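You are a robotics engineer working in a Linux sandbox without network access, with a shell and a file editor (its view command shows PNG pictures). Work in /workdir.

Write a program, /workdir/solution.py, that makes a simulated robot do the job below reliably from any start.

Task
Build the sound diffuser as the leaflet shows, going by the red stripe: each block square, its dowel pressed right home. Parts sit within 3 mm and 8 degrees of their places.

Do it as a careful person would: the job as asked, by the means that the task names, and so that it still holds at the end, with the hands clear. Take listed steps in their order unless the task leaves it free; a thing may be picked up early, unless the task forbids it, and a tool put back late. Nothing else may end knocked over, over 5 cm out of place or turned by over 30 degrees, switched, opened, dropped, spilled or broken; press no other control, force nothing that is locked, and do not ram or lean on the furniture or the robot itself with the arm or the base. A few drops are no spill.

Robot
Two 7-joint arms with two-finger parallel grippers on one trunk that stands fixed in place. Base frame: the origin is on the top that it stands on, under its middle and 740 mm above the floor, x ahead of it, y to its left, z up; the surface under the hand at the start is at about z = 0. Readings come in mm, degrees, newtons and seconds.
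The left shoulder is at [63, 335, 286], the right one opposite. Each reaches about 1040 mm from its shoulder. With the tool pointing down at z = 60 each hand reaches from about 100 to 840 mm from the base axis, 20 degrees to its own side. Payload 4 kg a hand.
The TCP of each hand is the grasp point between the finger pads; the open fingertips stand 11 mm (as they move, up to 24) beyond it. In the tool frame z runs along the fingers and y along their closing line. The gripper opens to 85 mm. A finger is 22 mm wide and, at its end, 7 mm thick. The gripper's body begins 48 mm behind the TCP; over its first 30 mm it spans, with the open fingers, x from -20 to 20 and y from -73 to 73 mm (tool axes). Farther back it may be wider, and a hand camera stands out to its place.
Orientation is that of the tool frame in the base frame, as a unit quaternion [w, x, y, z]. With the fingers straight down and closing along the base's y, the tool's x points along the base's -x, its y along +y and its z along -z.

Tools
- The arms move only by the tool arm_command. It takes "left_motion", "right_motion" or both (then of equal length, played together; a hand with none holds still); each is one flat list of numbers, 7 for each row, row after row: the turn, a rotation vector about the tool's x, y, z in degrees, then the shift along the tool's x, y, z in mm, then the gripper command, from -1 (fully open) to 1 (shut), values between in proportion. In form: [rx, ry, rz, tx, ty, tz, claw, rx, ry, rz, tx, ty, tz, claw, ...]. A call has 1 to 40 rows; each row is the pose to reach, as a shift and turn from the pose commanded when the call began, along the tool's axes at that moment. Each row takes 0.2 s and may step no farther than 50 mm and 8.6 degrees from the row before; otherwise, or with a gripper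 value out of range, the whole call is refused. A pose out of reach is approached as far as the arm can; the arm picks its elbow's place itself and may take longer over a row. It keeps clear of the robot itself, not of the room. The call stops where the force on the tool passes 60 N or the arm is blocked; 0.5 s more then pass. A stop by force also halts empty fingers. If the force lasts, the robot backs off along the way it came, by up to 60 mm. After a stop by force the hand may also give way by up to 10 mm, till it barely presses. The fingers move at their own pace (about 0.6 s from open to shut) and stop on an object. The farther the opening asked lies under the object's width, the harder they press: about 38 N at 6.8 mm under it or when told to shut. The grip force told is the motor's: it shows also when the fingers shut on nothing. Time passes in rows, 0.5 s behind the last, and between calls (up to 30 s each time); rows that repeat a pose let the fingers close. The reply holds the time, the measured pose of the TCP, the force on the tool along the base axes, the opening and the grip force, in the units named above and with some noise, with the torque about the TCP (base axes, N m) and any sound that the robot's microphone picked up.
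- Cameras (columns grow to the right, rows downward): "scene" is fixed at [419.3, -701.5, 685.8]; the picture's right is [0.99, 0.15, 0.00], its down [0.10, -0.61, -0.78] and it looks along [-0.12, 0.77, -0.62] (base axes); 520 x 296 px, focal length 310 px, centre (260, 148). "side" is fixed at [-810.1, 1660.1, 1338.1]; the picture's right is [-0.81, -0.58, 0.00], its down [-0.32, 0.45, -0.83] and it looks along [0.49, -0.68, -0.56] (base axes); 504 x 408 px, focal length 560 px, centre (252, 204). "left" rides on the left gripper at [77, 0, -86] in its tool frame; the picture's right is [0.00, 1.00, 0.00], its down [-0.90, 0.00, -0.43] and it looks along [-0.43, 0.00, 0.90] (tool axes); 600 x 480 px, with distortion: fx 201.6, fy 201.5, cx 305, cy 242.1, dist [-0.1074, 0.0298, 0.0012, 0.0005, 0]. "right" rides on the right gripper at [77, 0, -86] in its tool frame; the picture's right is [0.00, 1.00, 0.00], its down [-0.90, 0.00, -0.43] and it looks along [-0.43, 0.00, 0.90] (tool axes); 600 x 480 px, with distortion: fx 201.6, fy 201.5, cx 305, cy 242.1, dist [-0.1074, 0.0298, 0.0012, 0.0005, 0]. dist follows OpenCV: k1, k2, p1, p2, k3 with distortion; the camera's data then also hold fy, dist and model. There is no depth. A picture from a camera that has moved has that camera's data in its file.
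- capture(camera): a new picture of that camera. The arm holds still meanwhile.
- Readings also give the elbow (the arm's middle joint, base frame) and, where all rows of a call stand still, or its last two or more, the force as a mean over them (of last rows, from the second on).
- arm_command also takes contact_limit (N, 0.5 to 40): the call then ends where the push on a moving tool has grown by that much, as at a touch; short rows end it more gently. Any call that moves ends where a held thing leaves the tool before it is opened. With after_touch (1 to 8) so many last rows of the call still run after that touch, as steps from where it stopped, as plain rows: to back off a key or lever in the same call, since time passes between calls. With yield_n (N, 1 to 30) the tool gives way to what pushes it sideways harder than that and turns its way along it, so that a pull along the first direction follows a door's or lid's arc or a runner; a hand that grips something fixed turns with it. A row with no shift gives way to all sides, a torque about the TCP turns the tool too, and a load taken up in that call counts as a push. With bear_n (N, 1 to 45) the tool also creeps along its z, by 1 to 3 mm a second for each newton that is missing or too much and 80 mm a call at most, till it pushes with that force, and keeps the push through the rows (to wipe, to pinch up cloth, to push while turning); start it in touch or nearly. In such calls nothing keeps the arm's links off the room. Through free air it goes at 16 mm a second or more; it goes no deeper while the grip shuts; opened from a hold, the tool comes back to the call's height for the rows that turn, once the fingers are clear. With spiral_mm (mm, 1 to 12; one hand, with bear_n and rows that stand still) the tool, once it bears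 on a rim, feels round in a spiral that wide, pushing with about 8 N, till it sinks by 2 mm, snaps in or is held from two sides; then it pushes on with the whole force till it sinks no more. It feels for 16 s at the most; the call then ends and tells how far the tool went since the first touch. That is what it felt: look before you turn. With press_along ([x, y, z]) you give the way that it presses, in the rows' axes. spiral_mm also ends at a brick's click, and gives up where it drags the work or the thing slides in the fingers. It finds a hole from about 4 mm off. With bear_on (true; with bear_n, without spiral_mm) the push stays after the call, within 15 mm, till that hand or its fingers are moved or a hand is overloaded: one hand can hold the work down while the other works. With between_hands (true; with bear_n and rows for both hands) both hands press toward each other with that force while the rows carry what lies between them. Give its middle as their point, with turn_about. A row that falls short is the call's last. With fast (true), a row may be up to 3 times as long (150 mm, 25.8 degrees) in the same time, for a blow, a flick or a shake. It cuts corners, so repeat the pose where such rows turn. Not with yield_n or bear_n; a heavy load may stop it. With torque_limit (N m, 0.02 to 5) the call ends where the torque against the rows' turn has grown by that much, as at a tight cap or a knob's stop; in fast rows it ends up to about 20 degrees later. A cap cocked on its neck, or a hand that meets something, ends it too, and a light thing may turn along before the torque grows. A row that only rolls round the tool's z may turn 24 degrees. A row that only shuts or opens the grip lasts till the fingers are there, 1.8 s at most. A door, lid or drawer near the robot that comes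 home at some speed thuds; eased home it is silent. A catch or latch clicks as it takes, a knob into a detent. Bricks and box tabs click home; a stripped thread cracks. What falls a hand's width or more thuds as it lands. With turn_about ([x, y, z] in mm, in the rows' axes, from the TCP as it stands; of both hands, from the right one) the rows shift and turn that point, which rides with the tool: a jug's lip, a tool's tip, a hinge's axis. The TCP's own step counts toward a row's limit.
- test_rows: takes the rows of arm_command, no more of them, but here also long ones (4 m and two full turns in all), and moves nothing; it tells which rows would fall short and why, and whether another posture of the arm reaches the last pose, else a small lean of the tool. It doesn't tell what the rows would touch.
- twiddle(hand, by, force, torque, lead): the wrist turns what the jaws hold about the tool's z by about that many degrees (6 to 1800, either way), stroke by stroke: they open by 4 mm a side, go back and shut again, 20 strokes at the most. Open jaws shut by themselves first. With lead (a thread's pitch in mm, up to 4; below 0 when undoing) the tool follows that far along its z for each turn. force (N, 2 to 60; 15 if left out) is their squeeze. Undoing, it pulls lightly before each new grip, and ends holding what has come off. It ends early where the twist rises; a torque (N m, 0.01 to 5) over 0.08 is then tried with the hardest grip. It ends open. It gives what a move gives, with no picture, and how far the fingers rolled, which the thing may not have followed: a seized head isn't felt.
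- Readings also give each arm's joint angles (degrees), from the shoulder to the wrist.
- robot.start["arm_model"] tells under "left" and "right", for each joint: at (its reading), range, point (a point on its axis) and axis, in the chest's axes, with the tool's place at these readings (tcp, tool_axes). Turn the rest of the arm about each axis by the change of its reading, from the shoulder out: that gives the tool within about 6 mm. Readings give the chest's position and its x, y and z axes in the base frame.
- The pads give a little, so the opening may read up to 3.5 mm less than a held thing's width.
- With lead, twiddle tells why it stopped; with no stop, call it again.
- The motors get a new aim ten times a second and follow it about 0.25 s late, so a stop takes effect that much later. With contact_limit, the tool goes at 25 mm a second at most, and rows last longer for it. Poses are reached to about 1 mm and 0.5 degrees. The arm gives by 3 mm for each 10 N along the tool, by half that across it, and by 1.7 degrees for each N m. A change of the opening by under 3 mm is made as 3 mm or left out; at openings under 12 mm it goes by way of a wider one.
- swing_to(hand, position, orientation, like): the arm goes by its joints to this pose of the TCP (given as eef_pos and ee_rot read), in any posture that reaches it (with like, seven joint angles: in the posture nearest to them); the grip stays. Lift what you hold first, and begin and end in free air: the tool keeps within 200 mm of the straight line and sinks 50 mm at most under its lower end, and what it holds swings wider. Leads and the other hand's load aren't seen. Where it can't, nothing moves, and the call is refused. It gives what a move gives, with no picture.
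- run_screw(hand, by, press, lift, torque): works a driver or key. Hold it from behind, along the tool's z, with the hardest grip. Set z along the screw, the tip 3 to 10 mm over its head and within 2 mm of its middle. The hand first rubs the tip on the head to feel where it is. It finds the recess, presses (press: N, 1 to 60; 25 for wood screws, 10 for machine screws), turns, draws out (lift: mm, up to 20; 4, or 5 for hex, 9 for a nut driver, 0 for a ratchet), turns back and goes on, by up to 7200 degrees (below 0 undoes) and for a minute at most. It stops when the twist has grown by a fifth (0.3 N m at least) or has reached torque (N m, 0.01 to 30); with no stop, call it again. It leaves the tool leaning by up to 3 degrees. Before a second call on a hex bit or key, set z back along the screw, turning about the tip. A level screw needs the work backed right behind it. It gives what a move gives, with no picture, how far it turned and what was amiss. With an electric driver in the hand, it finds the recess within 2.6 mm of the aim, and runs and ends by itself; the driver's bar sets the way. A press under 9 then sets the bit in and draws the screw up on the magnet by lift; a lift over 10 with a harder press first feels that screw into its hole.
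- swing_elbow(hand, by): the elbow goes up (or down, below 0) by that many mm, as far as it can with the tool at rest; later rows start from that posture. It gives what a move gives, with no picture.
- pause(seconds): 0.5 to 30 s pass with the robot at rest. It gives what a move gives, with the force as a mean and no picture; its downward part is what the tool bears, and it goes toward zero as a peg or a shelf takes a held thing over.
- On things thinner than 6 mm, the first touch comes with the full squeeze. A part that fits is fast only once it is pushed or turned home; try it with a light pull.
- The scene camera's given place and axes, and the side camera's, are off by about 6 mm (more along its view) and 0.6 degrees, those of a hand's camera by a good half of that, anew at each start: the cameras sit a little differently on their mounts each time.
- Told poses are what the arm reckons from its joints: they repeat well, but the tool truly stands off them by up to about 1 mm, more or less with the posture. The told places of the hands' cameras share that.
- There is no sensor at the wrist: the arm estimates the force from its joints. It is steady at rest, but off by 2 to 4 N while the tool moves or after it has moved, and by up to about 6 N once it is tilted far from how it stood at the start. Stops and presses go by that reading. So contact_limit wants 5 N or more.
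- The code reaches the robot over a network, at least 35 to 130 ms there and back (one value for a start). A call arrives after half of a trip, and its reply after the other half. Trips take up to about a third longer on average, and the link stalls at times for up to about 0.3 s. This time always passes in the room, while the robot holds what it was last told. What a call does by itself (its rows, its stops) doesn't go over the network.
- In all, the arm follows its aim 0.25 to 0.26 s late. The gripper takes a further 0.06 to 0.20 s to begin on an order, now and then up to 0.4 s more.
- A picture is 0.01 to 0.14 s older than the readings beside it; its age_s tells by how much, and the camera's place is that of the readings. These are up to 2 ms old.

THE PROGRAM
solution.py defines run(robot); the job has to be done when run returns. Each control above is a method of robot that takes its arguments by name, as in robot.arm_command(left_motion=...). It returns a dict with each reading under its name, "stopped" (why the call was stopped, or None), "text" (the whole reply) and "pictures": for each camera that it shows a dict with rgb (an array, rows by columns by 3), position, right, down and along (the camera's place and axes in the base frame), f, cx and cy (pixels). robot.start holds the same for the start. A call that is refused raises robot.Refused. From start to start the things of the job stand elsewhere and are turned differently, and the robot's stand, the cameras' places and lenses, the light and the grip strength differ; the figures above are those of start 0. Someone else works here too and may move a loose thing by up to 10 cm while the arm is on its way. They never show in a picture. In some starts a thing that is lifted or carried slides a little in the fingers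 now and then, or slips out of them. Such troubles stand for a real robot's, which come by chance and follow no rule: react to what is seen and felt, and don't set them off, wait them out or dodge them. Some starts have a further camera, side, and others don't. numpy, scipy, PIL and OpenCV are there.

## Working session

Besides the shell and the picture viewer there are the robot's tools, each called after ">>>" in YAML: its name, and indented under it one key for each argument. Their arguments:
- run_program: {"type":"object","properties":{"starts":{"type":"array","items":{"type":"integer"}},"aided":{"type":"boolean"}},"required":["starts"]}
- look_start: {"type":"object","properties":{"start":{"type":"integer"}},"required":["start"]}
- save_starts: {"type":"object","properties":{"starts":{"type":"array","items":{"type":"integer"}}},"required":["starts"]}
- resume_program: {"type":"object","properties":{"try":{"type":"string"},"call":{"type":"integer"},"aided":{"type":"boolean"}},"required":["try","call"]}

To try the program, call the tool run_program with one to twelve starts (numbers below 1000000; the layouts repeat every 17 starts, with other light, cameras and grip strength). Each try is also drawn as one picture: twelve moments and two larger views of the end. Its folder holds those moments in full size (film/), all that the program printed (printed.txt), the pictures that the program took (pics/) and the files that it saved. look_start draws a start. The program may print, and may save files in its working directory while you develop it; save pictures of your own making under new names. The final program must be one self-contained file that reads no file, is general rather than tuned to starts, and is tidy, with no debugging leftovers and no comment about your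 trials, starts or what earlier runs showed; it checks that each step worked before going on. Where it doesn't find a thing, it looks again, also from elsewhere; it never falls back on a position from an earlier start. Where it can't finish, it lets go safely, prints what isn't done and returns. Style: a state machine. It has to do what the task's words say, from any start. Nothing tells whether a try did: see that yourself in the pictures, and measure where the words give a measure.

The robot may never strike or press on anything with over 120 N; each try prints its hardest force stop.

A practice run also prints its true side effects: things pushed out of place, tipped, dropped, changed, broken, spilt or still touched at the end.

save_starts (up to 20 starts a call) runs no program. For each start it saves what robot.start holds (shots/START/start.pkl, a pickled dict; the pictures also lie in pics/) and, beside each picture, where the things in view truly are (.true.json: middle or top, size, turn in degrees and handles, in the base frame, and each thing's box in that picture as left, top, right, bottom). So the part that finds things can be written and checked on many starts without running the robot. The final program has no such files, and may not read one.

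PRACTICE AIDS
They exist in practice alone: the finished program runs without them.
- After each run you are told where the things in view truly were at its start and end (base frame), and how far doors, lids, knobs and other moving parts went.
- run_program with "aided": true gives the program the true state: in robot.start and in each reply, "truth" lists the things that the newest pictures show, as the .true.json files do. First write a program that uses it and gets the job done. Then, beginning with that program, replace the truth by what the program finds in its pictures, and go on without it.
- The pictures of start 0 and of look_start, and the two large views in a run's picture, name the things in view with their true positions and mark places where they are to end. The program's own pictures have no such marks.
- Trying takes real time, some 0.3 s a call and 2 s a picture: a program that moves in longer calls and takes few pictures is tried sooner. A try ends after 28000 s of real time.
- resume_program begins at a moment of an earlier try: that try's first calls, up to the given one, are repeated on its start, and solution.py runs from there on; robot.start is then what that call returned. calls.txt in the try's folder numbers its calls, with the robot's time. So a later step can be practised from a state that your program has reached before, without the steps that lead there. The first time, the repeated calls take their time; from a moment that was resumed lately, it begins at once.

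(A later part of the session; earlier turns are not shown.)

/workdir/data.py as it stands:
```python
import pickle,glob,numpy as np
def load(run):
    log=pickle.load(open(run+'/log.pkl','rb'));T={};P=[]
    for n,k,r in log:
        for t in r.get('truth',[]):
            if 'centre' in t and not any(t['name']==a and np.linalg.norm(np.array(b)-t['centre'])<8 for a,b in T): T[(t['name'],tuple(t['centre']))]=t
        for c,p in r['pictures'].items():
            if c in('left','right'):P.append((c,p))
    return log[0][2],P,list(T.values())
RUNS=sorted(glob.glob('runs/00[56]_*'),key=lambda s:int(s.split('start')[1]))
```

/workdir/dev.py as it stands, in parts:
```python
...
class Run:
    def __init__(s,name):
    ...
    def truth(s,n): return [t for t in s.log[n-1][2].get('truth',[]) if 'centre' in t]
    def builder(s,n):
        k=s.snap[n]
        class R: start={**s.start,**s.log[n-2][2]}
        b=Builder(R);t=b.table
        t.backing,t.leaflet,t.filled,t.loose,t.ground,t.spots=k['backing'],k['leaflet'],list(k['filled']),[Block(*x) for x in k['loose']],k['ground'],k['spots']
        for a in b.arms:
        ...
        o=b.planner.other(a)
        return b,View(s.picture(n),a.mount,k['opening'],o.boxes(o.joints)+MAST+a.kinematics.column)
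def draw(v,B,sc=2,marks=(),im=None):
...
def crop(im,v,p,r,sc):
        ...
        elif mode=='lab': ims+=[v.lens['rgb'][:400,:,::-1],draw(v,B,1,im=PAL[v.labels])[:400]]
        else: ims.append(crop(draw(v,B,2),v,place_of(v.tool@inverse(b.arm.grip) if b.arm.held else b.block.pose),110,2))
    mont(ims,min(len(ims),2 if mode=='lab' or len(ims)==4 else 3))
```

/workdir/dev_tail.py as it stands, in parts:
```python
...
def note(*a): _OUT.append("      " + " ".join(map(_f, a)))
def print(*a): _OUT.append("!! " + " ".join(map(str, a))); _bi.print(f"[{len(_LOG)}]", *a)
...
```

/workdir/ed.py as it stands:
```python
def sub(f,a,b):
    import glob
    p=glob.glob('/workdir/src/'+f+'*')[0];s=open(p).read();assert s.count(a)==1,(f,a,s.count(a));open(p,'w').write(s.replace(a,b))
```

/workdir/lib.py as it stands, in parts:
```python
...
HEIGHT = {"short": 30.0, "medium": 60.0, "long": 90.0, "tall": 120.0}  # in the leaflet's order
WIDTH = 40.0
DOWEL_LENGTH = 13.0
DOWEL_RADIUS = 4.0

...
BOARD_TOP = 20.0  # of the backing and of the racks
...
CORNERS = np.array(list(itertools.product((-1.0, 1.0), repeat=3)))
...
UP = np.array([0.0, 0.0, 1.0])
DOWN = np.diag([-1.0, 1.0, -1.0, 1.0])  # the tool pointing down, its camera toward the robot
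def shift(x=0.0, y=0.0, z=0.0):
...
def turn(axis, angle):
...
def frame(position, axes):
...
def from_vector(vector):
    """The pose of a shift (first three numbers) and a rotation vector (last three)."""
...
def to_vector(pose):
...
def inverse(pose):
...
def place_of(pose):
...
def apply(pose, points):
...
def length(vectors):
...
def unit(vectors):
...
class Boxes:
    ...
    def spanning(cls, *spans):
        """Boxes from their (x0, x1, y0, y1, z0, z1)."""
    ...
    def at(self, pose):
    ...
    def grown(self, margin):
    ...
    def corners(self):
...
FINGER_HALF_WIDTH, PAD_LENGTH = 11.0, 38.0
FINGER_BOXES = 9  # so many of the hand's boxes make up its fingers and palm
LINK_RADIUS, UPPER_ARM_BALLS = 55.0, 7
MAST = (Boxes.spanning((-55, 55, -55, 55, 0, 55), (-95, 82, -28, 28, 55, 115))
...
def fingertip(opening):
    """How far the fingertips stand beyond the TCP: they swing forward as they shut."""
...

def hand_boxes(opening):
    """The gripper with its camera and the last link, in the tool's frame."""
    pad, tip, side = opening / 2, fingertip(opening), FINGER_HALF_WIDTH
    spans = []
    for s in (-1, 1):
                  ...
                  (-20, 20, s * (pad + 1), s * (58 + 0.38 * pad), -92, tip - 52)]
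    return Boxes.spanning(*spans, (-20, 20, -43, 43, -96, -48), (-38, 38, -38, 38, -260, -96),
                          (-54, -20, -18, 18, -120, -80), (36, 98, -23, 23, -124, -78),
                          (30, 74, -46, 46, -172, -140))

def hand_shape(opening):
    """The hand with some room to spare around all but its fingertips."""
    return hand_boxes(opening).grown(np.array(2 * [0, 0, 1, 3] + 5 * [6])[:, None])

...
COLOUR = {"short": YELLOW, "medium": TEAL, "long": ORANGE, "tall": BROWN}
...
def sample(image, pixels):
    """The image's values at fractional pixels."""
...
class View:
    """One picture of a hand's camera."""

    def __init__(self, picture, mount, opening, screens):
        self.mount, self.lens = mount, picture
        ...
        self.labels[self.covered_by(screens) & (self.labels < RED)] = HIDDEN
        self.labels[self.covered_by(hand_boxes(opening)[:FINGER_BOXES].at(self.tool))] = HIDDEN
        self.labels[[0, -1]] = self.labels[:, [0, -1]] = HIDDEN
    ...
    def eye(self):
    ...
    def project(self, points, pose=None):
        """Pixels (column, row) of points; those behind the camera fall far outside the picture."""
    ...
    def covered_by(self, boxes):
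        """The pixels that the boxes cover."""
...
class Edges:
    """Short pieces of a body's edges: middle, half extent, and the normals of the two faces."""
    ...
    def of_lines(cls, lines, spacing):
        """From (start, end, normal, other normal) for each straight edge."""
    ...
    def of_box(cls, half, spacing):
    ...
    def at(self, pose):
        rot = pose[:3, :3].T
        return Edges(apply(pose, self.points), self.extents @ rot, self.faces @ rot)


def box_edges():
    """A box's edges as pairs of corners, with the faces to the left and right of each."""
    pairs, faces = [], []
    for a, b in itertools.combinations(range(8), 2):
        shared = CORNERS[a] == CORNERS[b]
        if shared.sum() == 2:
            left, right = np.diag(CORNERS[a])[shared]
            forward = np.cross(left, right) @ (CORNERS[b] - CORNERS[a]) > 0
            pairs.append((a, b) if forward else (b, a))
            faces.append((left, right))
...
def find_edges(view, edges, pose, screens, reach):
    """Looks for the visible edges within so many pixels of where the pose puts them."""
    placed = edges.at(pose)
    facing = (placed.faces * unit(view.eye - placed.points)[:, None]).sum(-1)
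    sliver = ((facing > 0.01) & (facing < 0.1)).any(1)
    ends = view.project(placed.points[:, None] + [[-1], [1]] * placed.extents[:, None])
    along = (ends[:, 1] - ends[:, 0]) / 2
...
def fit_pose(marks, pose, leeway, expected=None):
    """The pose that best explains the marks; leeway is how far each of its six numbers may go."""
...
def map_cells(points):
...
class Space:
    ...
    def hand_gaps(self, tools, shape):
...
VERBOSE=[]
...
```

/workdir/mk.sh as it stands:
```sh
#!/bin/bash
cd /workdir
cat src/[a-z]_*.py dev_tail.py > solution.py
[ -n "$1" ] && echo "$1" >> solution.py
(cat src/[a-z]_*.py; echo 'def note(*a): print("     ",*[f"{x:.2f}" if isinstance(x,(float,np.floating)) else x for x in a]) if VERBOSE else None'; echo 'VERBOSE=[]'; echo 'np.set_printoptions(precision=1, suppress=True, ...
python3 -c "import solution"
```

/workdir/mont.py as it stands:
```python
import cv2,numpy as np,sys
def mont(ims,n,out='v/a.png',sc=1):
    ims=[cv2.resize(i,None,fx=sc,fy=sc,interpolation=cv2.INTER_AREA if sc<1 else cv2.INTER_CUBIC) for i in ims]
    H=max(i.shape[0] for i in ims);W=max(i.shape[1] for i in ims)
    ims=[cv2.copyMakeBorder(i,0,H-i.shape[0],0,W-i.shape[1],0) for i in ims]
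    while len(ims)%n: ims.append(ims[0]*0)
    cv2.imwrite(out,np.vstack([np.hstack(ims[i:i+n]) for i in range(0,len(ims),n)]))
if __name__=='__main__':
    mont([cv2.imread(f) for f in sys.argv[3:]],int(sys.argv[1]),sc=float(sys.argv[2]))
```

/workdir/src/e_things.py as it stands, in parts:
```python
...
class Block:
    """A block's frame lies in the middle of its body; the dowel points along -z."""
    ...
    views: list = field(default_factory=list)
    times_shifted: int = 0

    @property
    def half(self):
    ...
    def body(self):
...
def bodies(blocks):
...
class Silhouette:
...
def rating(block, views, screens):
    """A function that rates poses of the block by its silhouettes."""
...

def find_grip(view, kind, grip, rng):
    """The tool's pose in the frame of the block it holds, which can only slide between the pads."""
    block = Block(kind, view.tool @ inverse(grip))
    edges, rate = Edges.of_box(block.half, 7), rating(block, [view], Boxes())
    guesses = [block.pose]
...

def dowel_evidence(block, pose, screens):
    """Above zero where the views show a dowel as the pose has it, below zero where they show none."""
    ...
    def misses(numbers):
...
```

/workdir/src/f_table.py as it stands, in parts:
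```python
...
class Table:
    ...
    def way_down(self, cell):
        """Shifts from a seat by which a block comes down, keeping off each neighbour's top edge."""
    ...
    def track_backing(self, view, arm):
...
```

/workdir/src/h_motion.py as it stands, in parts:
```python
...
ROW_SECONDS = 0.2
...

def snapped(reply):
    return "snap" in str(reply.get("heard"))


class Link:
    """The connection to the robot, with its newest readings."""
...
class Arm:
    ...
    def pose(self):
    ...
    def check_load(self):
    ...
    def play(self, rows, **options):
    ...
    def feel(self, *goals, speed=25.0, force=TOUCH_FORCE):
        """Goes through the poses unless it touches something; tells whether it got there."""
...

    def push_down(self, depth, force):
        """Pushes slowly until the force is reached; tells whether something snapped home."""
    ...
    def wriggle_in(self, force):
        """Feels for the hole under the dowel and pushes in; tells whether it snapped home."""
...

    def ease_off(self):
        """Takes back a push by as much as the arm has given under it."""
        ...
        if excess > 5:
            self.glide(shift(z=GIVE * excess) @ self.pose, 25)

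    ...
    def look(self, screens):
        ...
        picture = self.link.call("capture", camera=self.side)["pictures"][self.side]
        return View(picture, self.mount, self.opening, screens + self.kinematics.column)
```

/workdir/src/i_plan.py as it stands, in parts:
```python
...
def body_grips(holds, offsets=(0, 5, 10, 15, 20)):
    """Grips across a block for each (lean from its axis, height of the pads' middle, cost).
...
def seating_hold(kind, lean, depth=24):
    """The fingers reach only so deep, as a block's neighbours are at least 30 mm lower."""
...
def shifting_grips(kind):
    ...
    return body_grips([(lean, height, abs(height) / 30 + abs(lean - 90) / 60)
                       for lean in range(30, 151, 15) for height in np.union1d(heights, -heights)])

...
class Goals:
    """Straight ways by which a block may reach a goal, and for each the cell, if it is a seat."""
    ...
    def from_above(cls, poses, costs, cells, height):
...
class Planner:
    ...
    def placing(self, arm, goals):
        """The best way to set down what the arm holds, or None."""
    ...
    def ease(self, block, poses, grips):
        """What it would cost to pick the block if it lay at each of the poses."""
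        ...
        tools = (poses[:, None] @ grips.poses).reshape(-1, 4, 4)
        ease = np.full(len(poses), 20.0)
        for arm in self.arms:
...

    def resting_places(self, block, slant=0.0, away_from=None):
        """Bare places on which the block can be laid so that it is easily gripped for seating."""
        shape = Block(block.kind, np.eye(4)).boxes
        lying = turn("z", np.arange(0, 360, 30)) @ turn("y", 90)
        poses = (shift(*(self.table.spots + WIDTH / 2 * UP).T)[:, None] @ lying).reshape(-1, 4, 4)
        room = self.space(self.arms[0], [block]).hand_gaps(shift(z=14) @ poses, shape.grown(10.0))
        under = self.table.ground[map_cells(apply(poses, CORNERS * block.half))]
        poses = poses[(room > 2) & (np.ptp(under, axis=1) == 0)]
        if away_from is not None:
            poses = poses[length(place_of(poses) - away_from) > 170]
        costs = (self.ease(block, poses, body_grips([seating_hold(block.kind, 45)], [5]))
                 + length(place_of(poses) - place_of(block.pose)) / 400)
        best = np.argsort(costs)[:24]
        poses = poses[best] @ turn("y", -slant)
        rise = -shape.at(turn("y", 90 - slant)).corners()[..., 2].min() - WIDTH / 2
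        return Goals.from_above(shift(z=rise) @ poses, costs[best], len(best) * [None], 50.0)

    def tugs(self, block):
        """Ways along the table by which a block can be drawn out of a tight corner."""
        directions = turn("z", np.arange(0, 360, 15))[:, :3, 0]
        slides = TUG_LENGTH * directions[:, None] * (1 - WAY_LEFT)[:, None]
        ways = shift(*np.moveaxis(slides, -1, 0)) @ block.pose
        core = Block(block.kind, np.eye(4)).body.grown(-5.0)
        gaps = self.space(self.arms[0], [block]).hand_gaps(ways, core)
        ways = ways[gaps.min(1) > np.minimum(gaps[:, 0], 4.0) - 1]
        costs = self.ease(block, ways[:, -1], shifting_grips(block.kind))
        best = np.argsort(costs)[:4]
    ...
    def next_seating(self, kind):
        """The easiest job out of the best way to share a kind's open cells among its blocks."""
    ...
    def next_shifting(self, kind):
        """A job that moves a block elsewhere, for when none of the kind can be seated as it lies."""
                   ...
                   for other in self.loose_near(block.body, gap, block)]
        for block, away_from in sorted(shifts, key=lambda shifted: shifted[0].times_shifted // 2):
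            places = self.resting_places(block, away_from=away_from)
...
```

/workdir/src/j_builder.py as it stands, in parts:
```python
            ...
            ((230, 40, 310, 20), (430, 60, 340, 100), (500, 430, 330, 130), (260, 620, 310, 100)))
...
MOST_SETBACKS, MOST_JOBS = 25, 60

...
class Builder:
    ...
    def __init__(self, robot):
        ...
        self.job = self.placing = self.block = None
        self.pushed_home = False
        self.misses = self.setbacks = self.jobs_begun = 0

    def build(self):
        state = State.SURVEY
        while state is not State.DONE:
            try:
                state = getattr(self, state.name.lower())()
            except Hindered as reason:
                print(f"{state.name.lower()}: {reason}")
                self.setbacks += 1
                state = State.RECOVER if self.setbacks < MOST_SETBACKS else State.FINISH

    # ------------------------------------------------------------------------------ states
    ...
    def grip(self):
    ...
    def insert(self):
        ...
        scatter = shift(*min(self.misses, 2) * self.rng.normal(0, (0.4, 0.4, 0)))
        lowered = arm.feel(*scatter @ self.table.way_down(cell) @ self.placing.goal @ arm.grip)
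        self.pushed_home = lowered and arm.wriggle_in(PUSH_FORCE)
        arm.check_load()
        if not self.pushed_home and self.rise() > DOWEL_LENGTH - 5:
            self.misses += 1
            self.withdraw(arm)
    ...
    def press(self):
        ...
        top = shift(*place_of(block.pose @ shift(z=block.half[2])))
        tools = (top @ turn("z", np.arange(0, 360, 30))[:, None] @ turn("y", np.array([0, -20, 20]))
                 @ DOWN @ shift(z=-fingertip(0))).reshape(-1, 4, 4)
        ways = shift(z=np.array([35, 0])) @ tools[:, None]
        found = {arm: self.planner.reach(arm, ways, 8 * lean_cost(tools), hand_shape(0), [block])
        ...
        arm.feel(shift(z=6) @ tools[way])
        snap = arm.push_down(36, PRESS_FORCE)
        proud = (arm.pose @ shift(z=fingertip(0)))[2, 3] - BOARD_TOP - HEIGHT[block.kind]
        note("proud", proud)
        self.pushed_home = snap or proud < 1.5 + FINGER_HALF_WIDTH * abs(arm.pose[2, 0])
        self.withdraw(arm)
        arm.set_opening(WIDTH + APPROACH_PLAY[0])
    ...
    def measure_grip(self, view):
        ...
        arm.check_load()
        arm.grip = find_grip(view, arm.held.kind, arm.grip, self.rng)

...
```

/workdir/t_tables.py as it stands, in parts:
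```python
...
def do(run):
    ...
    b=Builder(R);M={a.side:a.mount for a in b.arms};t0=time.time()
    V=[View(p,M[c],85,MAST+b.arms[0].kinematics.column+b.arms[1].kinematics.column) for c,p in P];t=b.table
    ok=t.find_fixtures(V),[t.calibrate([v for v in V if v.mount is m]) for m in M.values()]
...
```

```bash
cd /workdir && cat > t_bias.py <<'E'
from dev import *
np.set_printoptions(precision=2)
rows=[];E=[];B=[]
for name in sys.argv[1:]:
    R=Run(name)
    for n,k in R.snap.items():
        if k['state'] not in('align','check'): continue
        b,v=R.builder(n);t=b.table
        try: t.track_backing(v,b.arm)
        except Hindered: continue
        T=R.truth(n);tb=[x['centre'] for x in T if x['name']=='diffuser backing']
        if tb: B.append(v.tool[:3,:3].T@(place_of(t.backing)-[0,0,10]-tb[0]))
        if k['held']:
            p=v.tool@inverse(find_grip(v,k['held'],k['grip'],b.rng))@shift(z=-6.5)
            d=min((place_of(p)-x['centre'] for x in T if x['name']==k['held']+' block'),key=length)
            E.append((HEIGHT[k['held']],k['grip'][2,0],*(v.tool[:3,:3].T@d)))
        else:
            for blk in t.seated:
                e=Edges.of_box(blk.half,7);sc=bodies([o for o in t.seated if length(place_of(o.pose)-place_of(blk.pose))>1]+t.loose)
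                pl=e.at(blk.pose);f=(pl.faces*unit(v.eye-pl.points)[:,None]).sum(-1)
                for i in np.flatnonzero((f.max(1)>.1)&(f.min(1)<0)):
                    m=find_edges(v,e[[i]],blk.pose,sc,2.)
                    if len(m):
                        out=pl.faces[i].sum(0);ray=unit(v.eye-pl.points[i]);nrm=unit(np.cross(ray,pl.extents[i]));nrm*=np.sign(nrm@out)
                        a=m.misses(blk.pose)[0];c=m.misses(shift(*nrm)@blk.pose)[0]
                        li=sample(v.rgb,v.project(pl.points[i]+np.array([[-2.],[2]])*nrm)[None])[0].mean(1)
                        rows.append((a/(a-c),min(f[i].max(),-f[i].min()),li[0]-li[1],length(v.eye-pl.points[i]),COLOUR[blk.kind],e.points[i,2]/blk.half[2]))
A=np.array(rows);E=np.array(E);B=np.array(B)
print('backing err',B.mean(0),B.std(0))
for h in(30,60,90,120):
    for lo,hi in((-1,-.4),(-.4,.4),(.4,1)):
        k=(E[:,0]==h)&(E[:,1]>=lo)&(E[:,1]<hi)
        if k.any(): print(h,lo,k.sum(),E[k,2:].mean(0),E[k,2:].std(0))
for nm,c,bins in(('angle',1,[0,.1,.2,.35,.5,.8]),('contrast',2,[-200,-80,-40,0,200]),('dist',3,[0,130,170,220,400]),('col',4,[5,6,7,8,9]),('z',5,[-1.1,-.99,.99,1.1])):
    print(nm,[(int(((A[:,c]>=a)&(A[:,c]<b)).sum()),round(float(np.median(A[(A[:,c]>=a)&(A[:,c]<b),0])),2)) for a,b in zip(bins,bins[1:]) if ((A[:,c]>=a)&(A[:,c]<b)).any()])
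E
python3 t_bias.py 008_start0 008_start1 008_start2 008_start4 008_start16
```

```text
backing err [0.18 0.11 0.3 ] [0.98 1.06 0.42]
30 -1 17 [-1.4   0.03  2.29] [1.24 1.07 1.72]
30 -0.4 14 [-1.26  0.18  2.56] [0.8  1.07 0.58]
60 -0.4 16 [-1.22  0.04  2.17] [1.33 0.62 0.71]
90 -1 2 [-0.56  2.03  2.23] [0.31 0.15 0.24]
90 -0.4 8 [-0.45  0.22  1.95] [0.85 0.8  0.53]
90 0.4 2 [-1.97  0.5   1.96] [0.11 0.01 0.19]
angle [(85, -0.05), (116, -0.14), (258, -0.31), (143, -0.37), (176, -0.37)]
contrast [(30, -0.31), (176, -0.36), (295, -0.28), (277, -0.3)]
dist [(104, -0.2), (80, -0.29), (341, -0.33), (253, -0.32)]
col [(623, -0.32), (131, -0.24), (24, -0.57)]
z [(159, -0.38), (173, -0.36), (446, -0.26)]
```

```bash
cd /workdir && python3 - <<'E'
from ed import sub
sub('a_','WIDTH = 40.0\n','WIDTH = 40.0\nEDGE_RADIUS = 1.1\n')
sub('d_','''    def __init__(self, picture, mount, opening, screens):''','''    def __init__(self, picture, mount, hand, screens):''')
sub('d_','''    """One picture of a hand's camera."""''','''    """One picture of a hand's camera, with the parts of the hand and of the robot masked."""''')
sub('d_','self.covered_by(hand_boxes(opening)[:FINGER_BOXES].at(self.tool))','self.covered_by(hand.at(self.tool))')
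sub('h_','''        return View(picture, self.mount, self.opening, screens + self.kinematics.column)''','''        return View(picture, self.mount, fingers(self.opening) + PALM, screens + self.kinematics.column)''')
sub('c_','''FINGER_BOXES = 9  # so many of the hand's boxes make up its fingers and palm
''','''PALM = Boxes.spanning((-20, 20, -43, 43, -96, -48))
WRIST = Boxes.spanning((-38, 38, -38, 38, -260, -96), (-54, -20, -18, 18, -120, -80),
                       (36, 98, -23, 23, -124, -78), (30, 74, -46, 46, -172, -140))
''')
sub('c_','''def hand_boxes(opening):
    """The gripper with its camera and the last link, in the tool's frame."""''','''def fingers(opening):
    """Both fingers, in the tool's frame."""''')
sub('c_','''    return Boxes.spanning(*spans, (-20, 20, -43, 43, -96, -48), (-38, 38, -38, 38, -260, -96),
                          (-54, -20, -18, 18, -120, -80), (36, 98, -23, 23, -124, -78),
                          (30, 74, -46, 46, -172, -140))''','''    return Boxes.spanning(*spans)''')
sub('c_','''    """The hand with some room to spare around all but its fingertips."""
    return hand_boxes(opening).grown(np.array(2 * [0, 0, 1, 3] + 5 * [6])[:, None])''','''    """The hand and its camera, with some room to spare around all but the fingertips."""
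    return fingers(opening).grown(np.array(2 * [0, 0, 1, 3])[:, None]) + (PALM + WRIST).grown(6.0)''')
sub('d_','''        return Edges(apply(pose, self.points), self.extents @ rot, self.faces @ rot)
''','''        return Edges(apply(pose, self.points), self.extents @ rot, self.faces @ rot)

    def facing(self, eye):
        return (self.faces * unit(eye - self.points)[:, None]).sum(-1)

    def rounded_off(self, facing):
        """Where the edges seem to be, as they are not quite sharp."""
        shares = np.where(facing.min(1, keepdims=True) < 0, np.abs(facing[:, ::-1]), 1.0)
        corner = self.faces.sum(1)
        seeming = unit((self.faces * shares[..., None]).sum(1)) * (length(corner)[:, None] > 1)
        return replace(self, points=self.points + EDGE_RADIUS * (seeming - corner))
''')
sub('d_','''    placed = edges.at(pose)
    facing = (placed.faces * unit(view.eye - placed.points)[:, None]).sum(-1)
''','''    facing = edges.at(pose).facing(view.eye)
    edges = edges.rounded_off(facing)
    placed = edges.at(pose)
''')
sub('e_','''    block = Block(kind, view.tool @ inverse(grip))
''','''    view = View(view.lens, view.mount, PALM, Boxes())
    block = Block(kind, view.tool @ inverse(grip))
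''')
import re
s=open('dev.py').read().replace("a.mount,k['opening'],","a.mount,fingers(k['opening'])+PALM,");open('dev.py','w').write(s)
s=open('t_tables.py').read().replace("M[c],85,","M[c],fingers(85)+PALM,");open('t_tables.py','w').write(s)
E
./mk.sh; python3 t_bias.py 008_start0 008_start1 008_start2 008_start4 008_start16
cat > t_grip.py <<'E'
from dev import *
ims=[];VERBOSE.append(1)
for x in sys.argv[1:]:
    if 'start' in x: R=Run(x);continue
    n=min(R.snap,key=lambda k:abs(k-int(x)))
    b,v=R.builder(n);a=b.arm;g=find_grip(v,a.held.kind,a.grip,b.rng);v=View(v.lens,v.mount,PALM,Boxes())
    k=Block(a.held.kind,v.tool@inverse(g));c=place_of(k.pose@shift(z=-6.5));T=[t for t in R.truth(n) if t['name']==k.kind+' block']
    if T: t=min(T,key=lambda t:length(c-t['centre']));print(n,v.tool[:3,:3].T@(c-t['centre']),t['tilt'],np.degrees(np.arccos(k.pose[2,2])).round(1))
    m=find_edges(v,Edges.of_box(k.half,7),k.pose,Boxes(),1.5)
    ims.append(crop(draw(v,k.boxes,2,[m]),v,place_of(k.pose),80,2))
mont(ims,4)
E
python3 t_grip.py 008_start3 142 145 162 170 175 358 362 008_start2 104 123 126 129 225
```

```text
backing err [0.16 0.11 0.27] [0.99 1.07 0.42]
30 -1 17 [-0.16  0.09  1.61] [1.16 1.08 1.43]
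30 -0.4 14 [-0.24  0.13  1.16] [0.79 1.1  0.57]
60 -0.4 16 [-0.37  0.05  0.9 ] [1.3  0.65 0.68]
90 -1 2 [-0.02  2.05  1.19] [0.22 0.18 0.42]
90 -0.4 8 [0.31 0.22 0.74] [0.84 0.81 0.47]
90 0.4 2 [-0.92  0.49  0.66] [0.17 0.01 0.16]
angle [(85, -0.01), (116, -0.01), (262, -0.01), (145, -0.02), (179, -0.02)]
contrast [(31, -0.06), (174, -0.04), (301, 0.02), (281, -0.02)]
dist [(112, -0.0), (82, -0.06), (341, -0.02), (252, -0.0)]
col [(630, -0.01), (133, -0.03), (24, -0.12)]
z [(162, -0.0), (177, -0.07), (448, 0.0)]
      grip [479. 473. 473. 465.] [ 0.   0.2  0.8 -0.4  0.7 -0.4]
141 [-0.8 -1.2  0.3] 90 87.9
      grip [353. 446. 446. 373.] [ 4.   0.2 -0.3 -0.2  3.7 -0.4]
145 [-0.2 -1.   0.4] 93 93.7
      grip [371. 366. 383. 373.] [ 0.4  0.1 -0.8 -0.2  2.1  0. ]
162 [ 0.7 -2.   2.3] 90 93.2
      grip [342. 333. 333. 309.] [ 1.4 -0.4  0.2  0.1 -0.3  0.1]
170 [ 5.4  0.9 -3.9] 11 0.2
      grip [299. 325. 325. 319.] [ 12.3  -0.    3.5  -0.1 -13.6  -0.1]
175 [1.1 0.7 2.2] 73 76.6
      grip [266. 253. 268. 268.] [  2.7   0.4 -14.4   0.2   2.9  -0. ]
358 [ 2.5 -0.4  4.8] 0 2.7
      grip [427. 426. 426. 431.] [-0.5 -0.1  1.4 -0.1  1.7 -0. ]
362 [0.9 0.  2.4] 90 91.9
      grip [370. 363. 342. 379.] [ 1.4 -0.3 -3.  -0.1  7.6  0.1]
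104 [1.6 0.6 2.5] 90 98.3
      grip [393. 387. 355. 385.] [-0.3 -0.2 -0.2  0.   2.1  0. ]
123 [-0.1  0.9  1.2] 90 93.1
      grip [347. 342. 319. 357.] [ 6.8  0.  -5.8 -0.1 11.4  0. ]
126 [ 1.9 -0.3  4.3] 3 11.5
      grip [359. 362. 354. 362.] [ 1.9 -0.1 -5.5  0.  15.6  0. ]
129 [ 1.7 -1.2  4.9] 1 15.9
      grip [428. 422. 422. 282.] [ 0.7 -0.   1.7  0.1  0.1 -0.1]
225 [-0.7  0.5  0.8] 0 0.1
```

View /workdir/v/a.png

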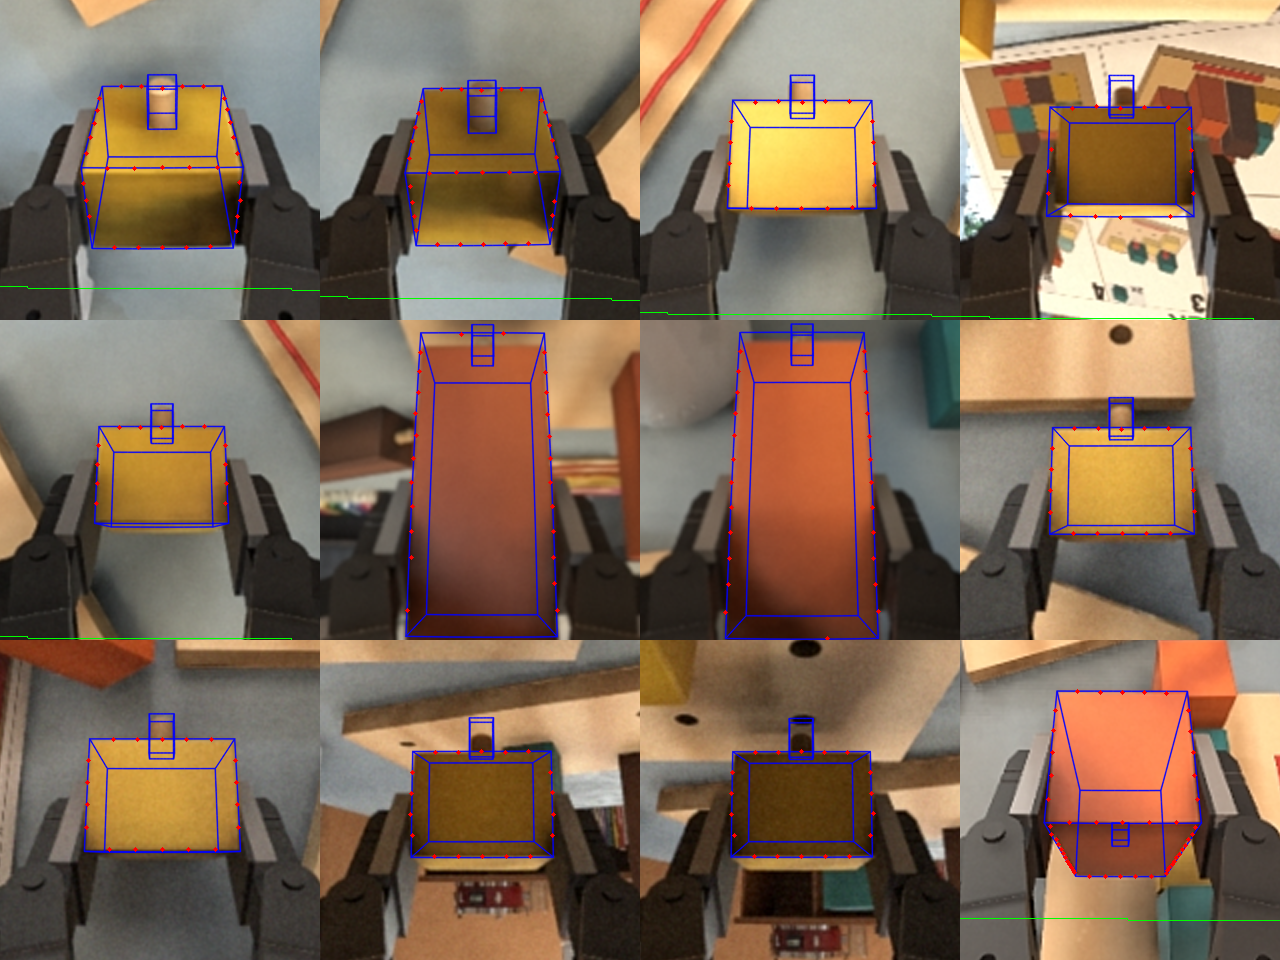

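```bash
cd /workdir && python3 - <<'E'
from ed import sub
s=open('src/e_things.py').read()
a,b=s.index('def find_grip('),s.index('def dowel_evidence(')
s=s[:a]+'''def find_grip(view, kind, grip):
    """The tool's pose in the frame of the block it holds, which can only slide between the pads."""
    view = View(view.lens, view.mount, PALM, Boxes())
    block = Block(kind, view.tool @ inverse(grip))
    pads = fingers(WIDTH - 3).at(view.tool)
    tip = -block.half[2] - DOWEL_LENGTH
    edges = Edges.of_box(block.half, 5) + Edges.of_lines(
        [((x, -5, tip), (x, 5, tip), (np.sign(x), 0, 0), -UP) for x in (DOWEL_RADIUS, -DOWEL_RADIUS)], 2)
    rate = rating(block, [view], Boxes())

    def fitted(pose):
        for reach in (4.0, 2.5, 1.5, 1.5):
            marks = find_edges(view, edges, pose, pads + Block(kind, pose).body.grown(-0.5), reach)
            pose = fit_pose([marks], pose, (10, 0.7, 10, 0.5, 10, 0.5), block.pose)
        found = np.exp(-(marks.misses(pose) / P[0]) ** 2) @ length(marks.directions)
        slide = length(to_vector(inverse(block.pose) @ pose))
        return found - P[1] * marks.sought + P[2] * rate(pose[None])[0] - P[3] * np.sqrt(slide), pose

    steps = np.arange(-22, 23, 2.0)
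    slides = (view.tool @ shift(steps[:, None], 0, steps).reshape(-1, 4, 4)
              @ turn("y", np.arange(-36, 37, 4))[:, None] @ inverse(grip))
    guesses = [block.pose] + [poses[rate(poses).argmax()] for poses in slides]
    merit, pose = max(map(fitted, guesses), key=lambda fit: fit[0])
    note("grip", merit, to_vector(inverse(block.pose) @ pose))
    return inverse(pose) @ view.tool
P=[0.6,0.5,20,1.0]


'''+s[b:]
open('src/e_things.py','w').write(s)
sub('j_','arm.grip, self.rng)','arm.grip)')
sub('d_','''    sliver = ((facing > 0.01) & (facing < 0.1)).any(1)
''','''    breadth = facing * WIDTH * view.lens["f"] / length(view.eye - placed.points)[:, None]
    sliver = ((breadth > 0.5) & (breadth < 2.5)).any(1)
''')
E
./mk.sh; cat > t_gset.py <<'E'
from dev import *
from multiprocessing import Pool
C=[]
for d in sorted(glob.glob('runs/008_*')+[d for p in sys.argv[1:] for d in glob.glob(f'runs/{p}_*')]):
    R=Run(os.path.basename(d))
    for n,k in R.snap.items():
        if not k['held'] or k['state']=='survey' or (abs(k['grip'][2,0])<.4 and n%4): continue
        b,v=R.builder(n);c=place_of(v.tool@inverse(k['grip']));T=[t for t in R.truth(n) if t['name']==k['held']+' block' and length(c-t['centre'])<30]
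        if T: C.append((d[5:],n,v,k,T[0]))
def do(a):
    i,P,s=a;lib.P[:]=P;d,n,v,k,t=C[i];rng=np.random.default_rng(i)
    g=k['grip']@from_vector(s*rng.uniform(-1,1,6)*(7,0,7,0,8,0))
    p=v.tool@inverse(find_grip(v,k['held'],g))@shift(z=-6.5)
    return (*(v.tool[:3,:3].T@(place_of(p)-t['centre']))[[0,2]],np.degrees(np.arccos(p[2,2]))-t['tilt'])
PS=eval(os.environ.get('PS','[lib.P]'))
with Pool(2) as pool:
  for P in PS:
    t0=time.time();E=np.array(pool.map(do,[(i,P,1) for i in range(len(C))]));bad=np.flatnonzero((np.abs(E)>(3,3,3)).any(1))
    print(P,len(C),np.median(E,0),np.sqrt((E**2).mean(0)),f'{(time.time()-t0)*2/len(C):.1f}s',[(C[i][0],C[i][1],E[i].round().astype(int).tolist()) for i in bad])
E
PS='[[.6,.5,20,1],[.6,.3,20,1],[.4,.3,20,1],[.6,.3,10,.5]]' python3 t_gset.py
```

```text
[0.6, 0.5, 20, 1] 73 [-0.5  0.6  0.1] [1.  1.  0.6] 0.2s []
[0.6, 0.3, 20, 1] 73 [-0.4  0.6  0.1] [1.  1.  0.6] 0.2s []
[0.4, 0.3, 20, 1] 73 [-0.4  0.6  0.2] [1.2 1.3 1.8] 0.2s [('008_start16', 109, [5, -6, 4]), ('008_start2', 126, [3, 5, 13])]
[0.6, 0.3, 10, 0.5] 73 [-0.4  0.6  0.1] [1.  1.1 1.7] 0.2s [('008_start2', 126, [3, 5, 13])]
```

```bash
cd /workdir && python3 - <<'E'
from ed import sub
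s=open('src/h_motion.py').read()
a,b=s.index('    def push_down('),s.index('    def ease_off(')
s=s[:a]+'''    def bear_down(self, force, seconds, **options):
        """Pushes straight down for a while; tells whether something snapped home."""
        reply = self.play(round(seconds / ROW_SECONDS) * [np.eye(4)], bear_n=force,
                          press_along=(-self.pose[2, :3]).tolist(), **options)
        return "snap" in str(reply.get("heard"))

'''+s[b:]
s=s.replace('''def snapped(reply):
    return "snap" in str(reply.get("heard"))


''','').replace('@ self.pose, 25)','@ self.pose, speed=25)')
open('src/h_motion.py','w').write(s)
sub('j_','''        lowered = arm.feel(*scatter @ self.table.way_down(cell) @ self.placing.goal @ arm.grip)
        self.pushed_home = lowered and arm.wriggle_in(PUSH_FORCE)
        arm.check_load()
        if not self.pushed_home and self.rise() > DOWEL_LENGTH - 5:
''','''        self.pushed_home = False
        if arm.feel(*scatter @ self.table.way_down(cell) @ self.placing.goal @ arm.grip):
            self.pushed_home |= arm.bear_down(SEEK_FORCE, 1.6)
            note("rise", self.rise())
            if self.rise() > ENTERED:
                self.pushed_home |= arm.bear_down(PUSH_FORCE, 0.8, spiral_mm=4)
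                note("rise", self.rise())
            if self.rise() < ENTERED and not self.pushed_home:
                self.pushed_home |= arm.bear_down(PUSH_FORCE, 2.4)
                note("rise", self.rise())
        arm.check_load()
        if not self.pushed_home and self.rise() > ENTERED:
''')
sub('j_','''PUSH_FORCE, PRESS_FORCE = 24.0, 35.0  # with the block in the fingers, and with them on its top
''','''SEEK_FORCE, PUSH_FORCE = 10.0, 23.0  # with the block in the fingers
PRESS_FORCE = 35.0  # with the fingers on its top
ENTERED = DOWEL_LENGTH - 4.5  # a block that is less high above its seat has its dowel in the hole
''')
sub('j_','''        tools = (top @ turn("z", np.arange(0, 360, 30))[:, None] @ turn("y", np.array([0, -20, 20]))
                 @ DOWN @ shift(z=-fingertip(0))).reshape(-1, 4, 4)
''','''        sides = np.array([0, -1, 1])
        tools = (top @ turn("z", np.arange(0, 360, 30))[:, None] @ turn("y", 20 * sides) @ DOWN
                 @ shift(FINGER_HALF_WIDTH * sides, 0, -fingertip(0))).reshape(-1, 4, 4)
''')
sub('j_','''        snap = arm.push_down(36, PRESS_FORCE)
        proud = (arm.pose @ shift(z=fingertip(0)))[2, 3] - BOARD_TOP - HEIGHT[block.kind]
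        note("proud", proud)
        self.pushed_home = snap or proud < 1.5 + FINGER_HALF_WIDTH * abs(arm.pose[2, 0])
''','''        snap = arm.bear_down(PRESS_FORCE, 3.6)
        proud = fingers(0).at(arm.pose).corners()[..., 2].min() - BOARD_TOP - HEIGHT[block.kind]
        note("proud", proud)
        self.pushed_home = snap or proud < 0.5 + 0.5 * block.times_pressed
        block.times_pressed += 1
''')
sub('e_','''    times_shifted: int = 0
''','''    times_shifted: int = 0
    times_pressed: int = 0
''')
s=open('src/i_plan.py').read()
a,b=s.index('    def resting_places('),s.index('    def tugs(')
s=s[:a]+'''    def resting_places(self, block, slant=0.0, away_from=None):
        """Bare places for a block: lying, ready to be seated, or on its top, ready to be laid."""
        lying = shift(z=WIDTH / 2) @ turn("z", np.arange(0, 360, 30)) @ turn("y", 90)
        on_top = shift(z=block.half[2]) @ turn("z", np.arange(0, 90, 30)) @ turn("y", 180)
        shape = Block(block.kind, np.eye(4)).boxes
        space = self.space(self.arms[0], [block])

        def best(attitudes, next_hold, count):
            poses = (shift(*self.table.spots.T)[:, None] @ attitudes).reshape(-1, 4, 4)
            room = space.hand_gaps(shift(z=14) @ poses, shape.grown(10.0))
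            under = self.table.ground[map_cells(apply(poses, CORNERS * block.half))]
            poses = poses[(room > 2) & (np.ptp(under, axis=1) == 0)]
            if away_from is not None:
                poses = poses[length(place_of(poses) - away_from) > 170]
            costs = (self.ease(block, poses, body_grips([next_hold], [5]))
                     + length(place_of(poses) - place_of(block.pose)) / 400)
            order = np.argsort(costs)[:count]
            return poses[order], costs[order]

        poses, costs = best(lying, seating_hold(block.kind, 45), 24)
        rise = -shape.at(turn("y", 90 - slant)).corners()[..., 2].min() - WIDTH / 2
        others, other_costs = best(on_top, (135, -4, 12.0), 6)
        return Goals.from_above(np.r_[shift(z=rise) @ poses @ turn("y", -slant), others],
                                np.r_[costs, other_costs], (len(poses) + len(others)) * [None], 50.0)

'''+s[b:]
s=s.replace('for lean in range(30, 151, 15) for height in np.union1d(heights, -heights)])','''for lean in range(30, 181, 15) for height in np.union1d(heights, -heights)])''')
s=s.replace('ease = np.full(len(poses), 20.0)','ease = np.full(len(poses), 30.0)')
open('src/i_plan.py','w').write(s)
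sub('i_','times_shifted // 2','times_shifted // 3')
E
./mk.sh; cat > t_job.py <<'E'
from dev import *
def show(j):
    if not j: return print('none')
    tool=j.block.pose@j.grip
    print(f"JOB {j.block.kind} {place_of(j.block.pose)} axis{j.block.pose[:3,2]} {j.arm.side} cost {j.cost:.1f} phi {np.degrees(np.arccos(np.clip(-j.grip[2,2],-1,1))):.0f} cam {j.grip[2,0]:.1f} lean {np.degrees(np.arccos(np.clip(-tool[2,2],-1,1))):.0f} open {j.opening} -> {j.placing.cell or (place_of(j.placing.goal),j.placing.goal[:3,2])}")
if __name__=='__main__':
    R=Run(sys.argv[1]);b,v=R.builder(min(R.snap,key=lambda k:abs(k-int(sys.argv[2]))));t=b.table
    for i in range(int(sys.argv[3])):
        t0=time.time();j=b.planner.next_seating(t.due) or b.planner.next_shifting(t.due);show(j);print(round(time.time()-t0))
        if j.placing.cell: t.loose.remove(j.block);t.filled.append(j.placing.cell)
        else: j.block.pose=j.placing.goal;j.block.times_shifted+=1
E
python3 t_job.py 008_start3 123 5
```

```text
JOB short [   4.9 -495.6   11.7] axis[-0. -0. -1.] right cost 32.9 phi 150 cam 0.5 lean 30 open 30.0 -> (array([  49.9, -495.6,   11.7]), array([-0., -0., -1.]))
13
JOB short [  49.9 -495.6   11.7] axis[-0. -0. -1.] right cost 33.3 phi 150 cam 0.5 lean 30 open 30.0 -> (array([  94.9, -495.6,   11.7]), array([-0., -0., -1.]))
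13
JOB short [  94.9 -495.6   11.7] axis[-0. -0. -1.] right cost 33.7 phi 150 cam 0.5 lean 30 open 30.0 -> (array([ 139.9, -495.6,   11.7]), array([-0., -0., -1.]))
12
JOB short [132.8 192.3  18. ] axis[-0.9  0.4  0.1] right cost 6.4 phi 90 cam -1.0 lean 3 open 62.0 -> (array([252., 268.,  20.]), array([-0.9, -0.5,  0. ]))
4
JOB short [252. 268.  20.] axis[-0.9 -0.5  0. ] right cost 7.1 phi 45 cam -0.7 lean 45 open 62.0 -> (0, 0)
1
```

```bash
cd /workdir && python3 - <<'E'
from ed import sub
sub('i_','''    heights = np.arange(0, HEIGHT[kind] / 2 - 10, 22)
    return body_grips([(lean, height, abs(height) / 30 + abs(lean - 90) / 60)
                       for lean in range(30, 181, 15) for height in np.union1d(heights, -heights)])''','''    heights = (HEIGHT[kind] / 2 - 10) * np.linspace(-1, 1, 3 if HEIGHT[kind] < 90 else 5)
    return body_grips([(lean, height, abs(height) / 30 + abs(lean - 90) / 60)
                       for lean in range(0, 181, 15) for height in heights])''')
sub('i_','(135, -4, 12.0)','(135, -5, 12.0)')
sub('i_','''        costs = self.ease(block, ways[:, -1], shifting_grips(block.kind))
''','''        to_spots = length(place_of(ways[:, -1:]) - self.table.spots).min(1, initial=500)
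        costs = self.ease(block, ways[:, -1], shifting_grips(block.kind)) + to_spots / 100
''')
E
./mk.sh; python3 t_job.py 008_start3 123 4; python3 t_tables.py
```

```text
JOB short [   4.9 -495.6   11.7] axis[-0. -0. -1.] right cost 27.8 phi 165 cam 0.3 lean 15 open 62.0 -> (array([ 232., -416.,   35.]), array([ 0.,  0., -1.]))
4
JOB short [ 232. -416.   35.] axis[ 0.  0. -1.] right cost 19.9 phi 135 cam 0.7 lean 45 open 62.0 -> (array([ 116., -124.,   20.]), array([1., 0., 0.]))
5
JOB short [ 116. -124.   20.] axis[1. 0. 0.] left cost 7.4 phi 45 cam -0.7 lean 45 open 62.0 -> (0, 0)
1
JOB short [132.8 192.3  18. ] axis[-0.9  0.4  0.1] right cost 6.4 phi 90 cam -1.0 lean 3 open 62.0 -> (array([252., 268.,  20.]), array([-0.9, -0.5,  0. ]))
4
runs/005_start1 (True, [True, True]) 0 [3.  2.5 1.9] 3s
runs/005_start2 (True, [True, True]) 0 [2.5 2.1 1.8] 3s
runs/006_start3 (True, [True, True]) 0 [2.7 2.6 2.2] 3s
runs/006_start4 (True, [True, True]) 0 [2.4 1.7 1.6] 3s
runs/006_start5 (True, [True, True]) 0 [3.8 3.7 2.6] 3s
runs/006_start7 (True, [True, True]) 0 [2.1 2.  1.8] 3s
runs/006_start8 (True, [True, True]) 0 [3.2 1.7 1.5] 3s
runs/006_start9 (True, [True, True]) 1 [1.5 1.1 1. ] 3s
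runs/006_start10 (True, [True, True]) 0 [2.  1.9 1.8] 3s
runs/006_start11 (True, [True, True]) 0 [1.8 1.4 1.4] 3s
runs/006_start12 (True, [True, True]) 0 [1.7 1.6 1.5] 3s
runs/006_start13 (True, [True, True]) 0 [2.7 2.2 1.8] 3s
runs/006_start14 (True, [True, True]) 0 [1.7 1.5 1.4] 3s
runs/006_start15 (True, [True, True]) 0 [1.5 1.4 1.3] 3s
```

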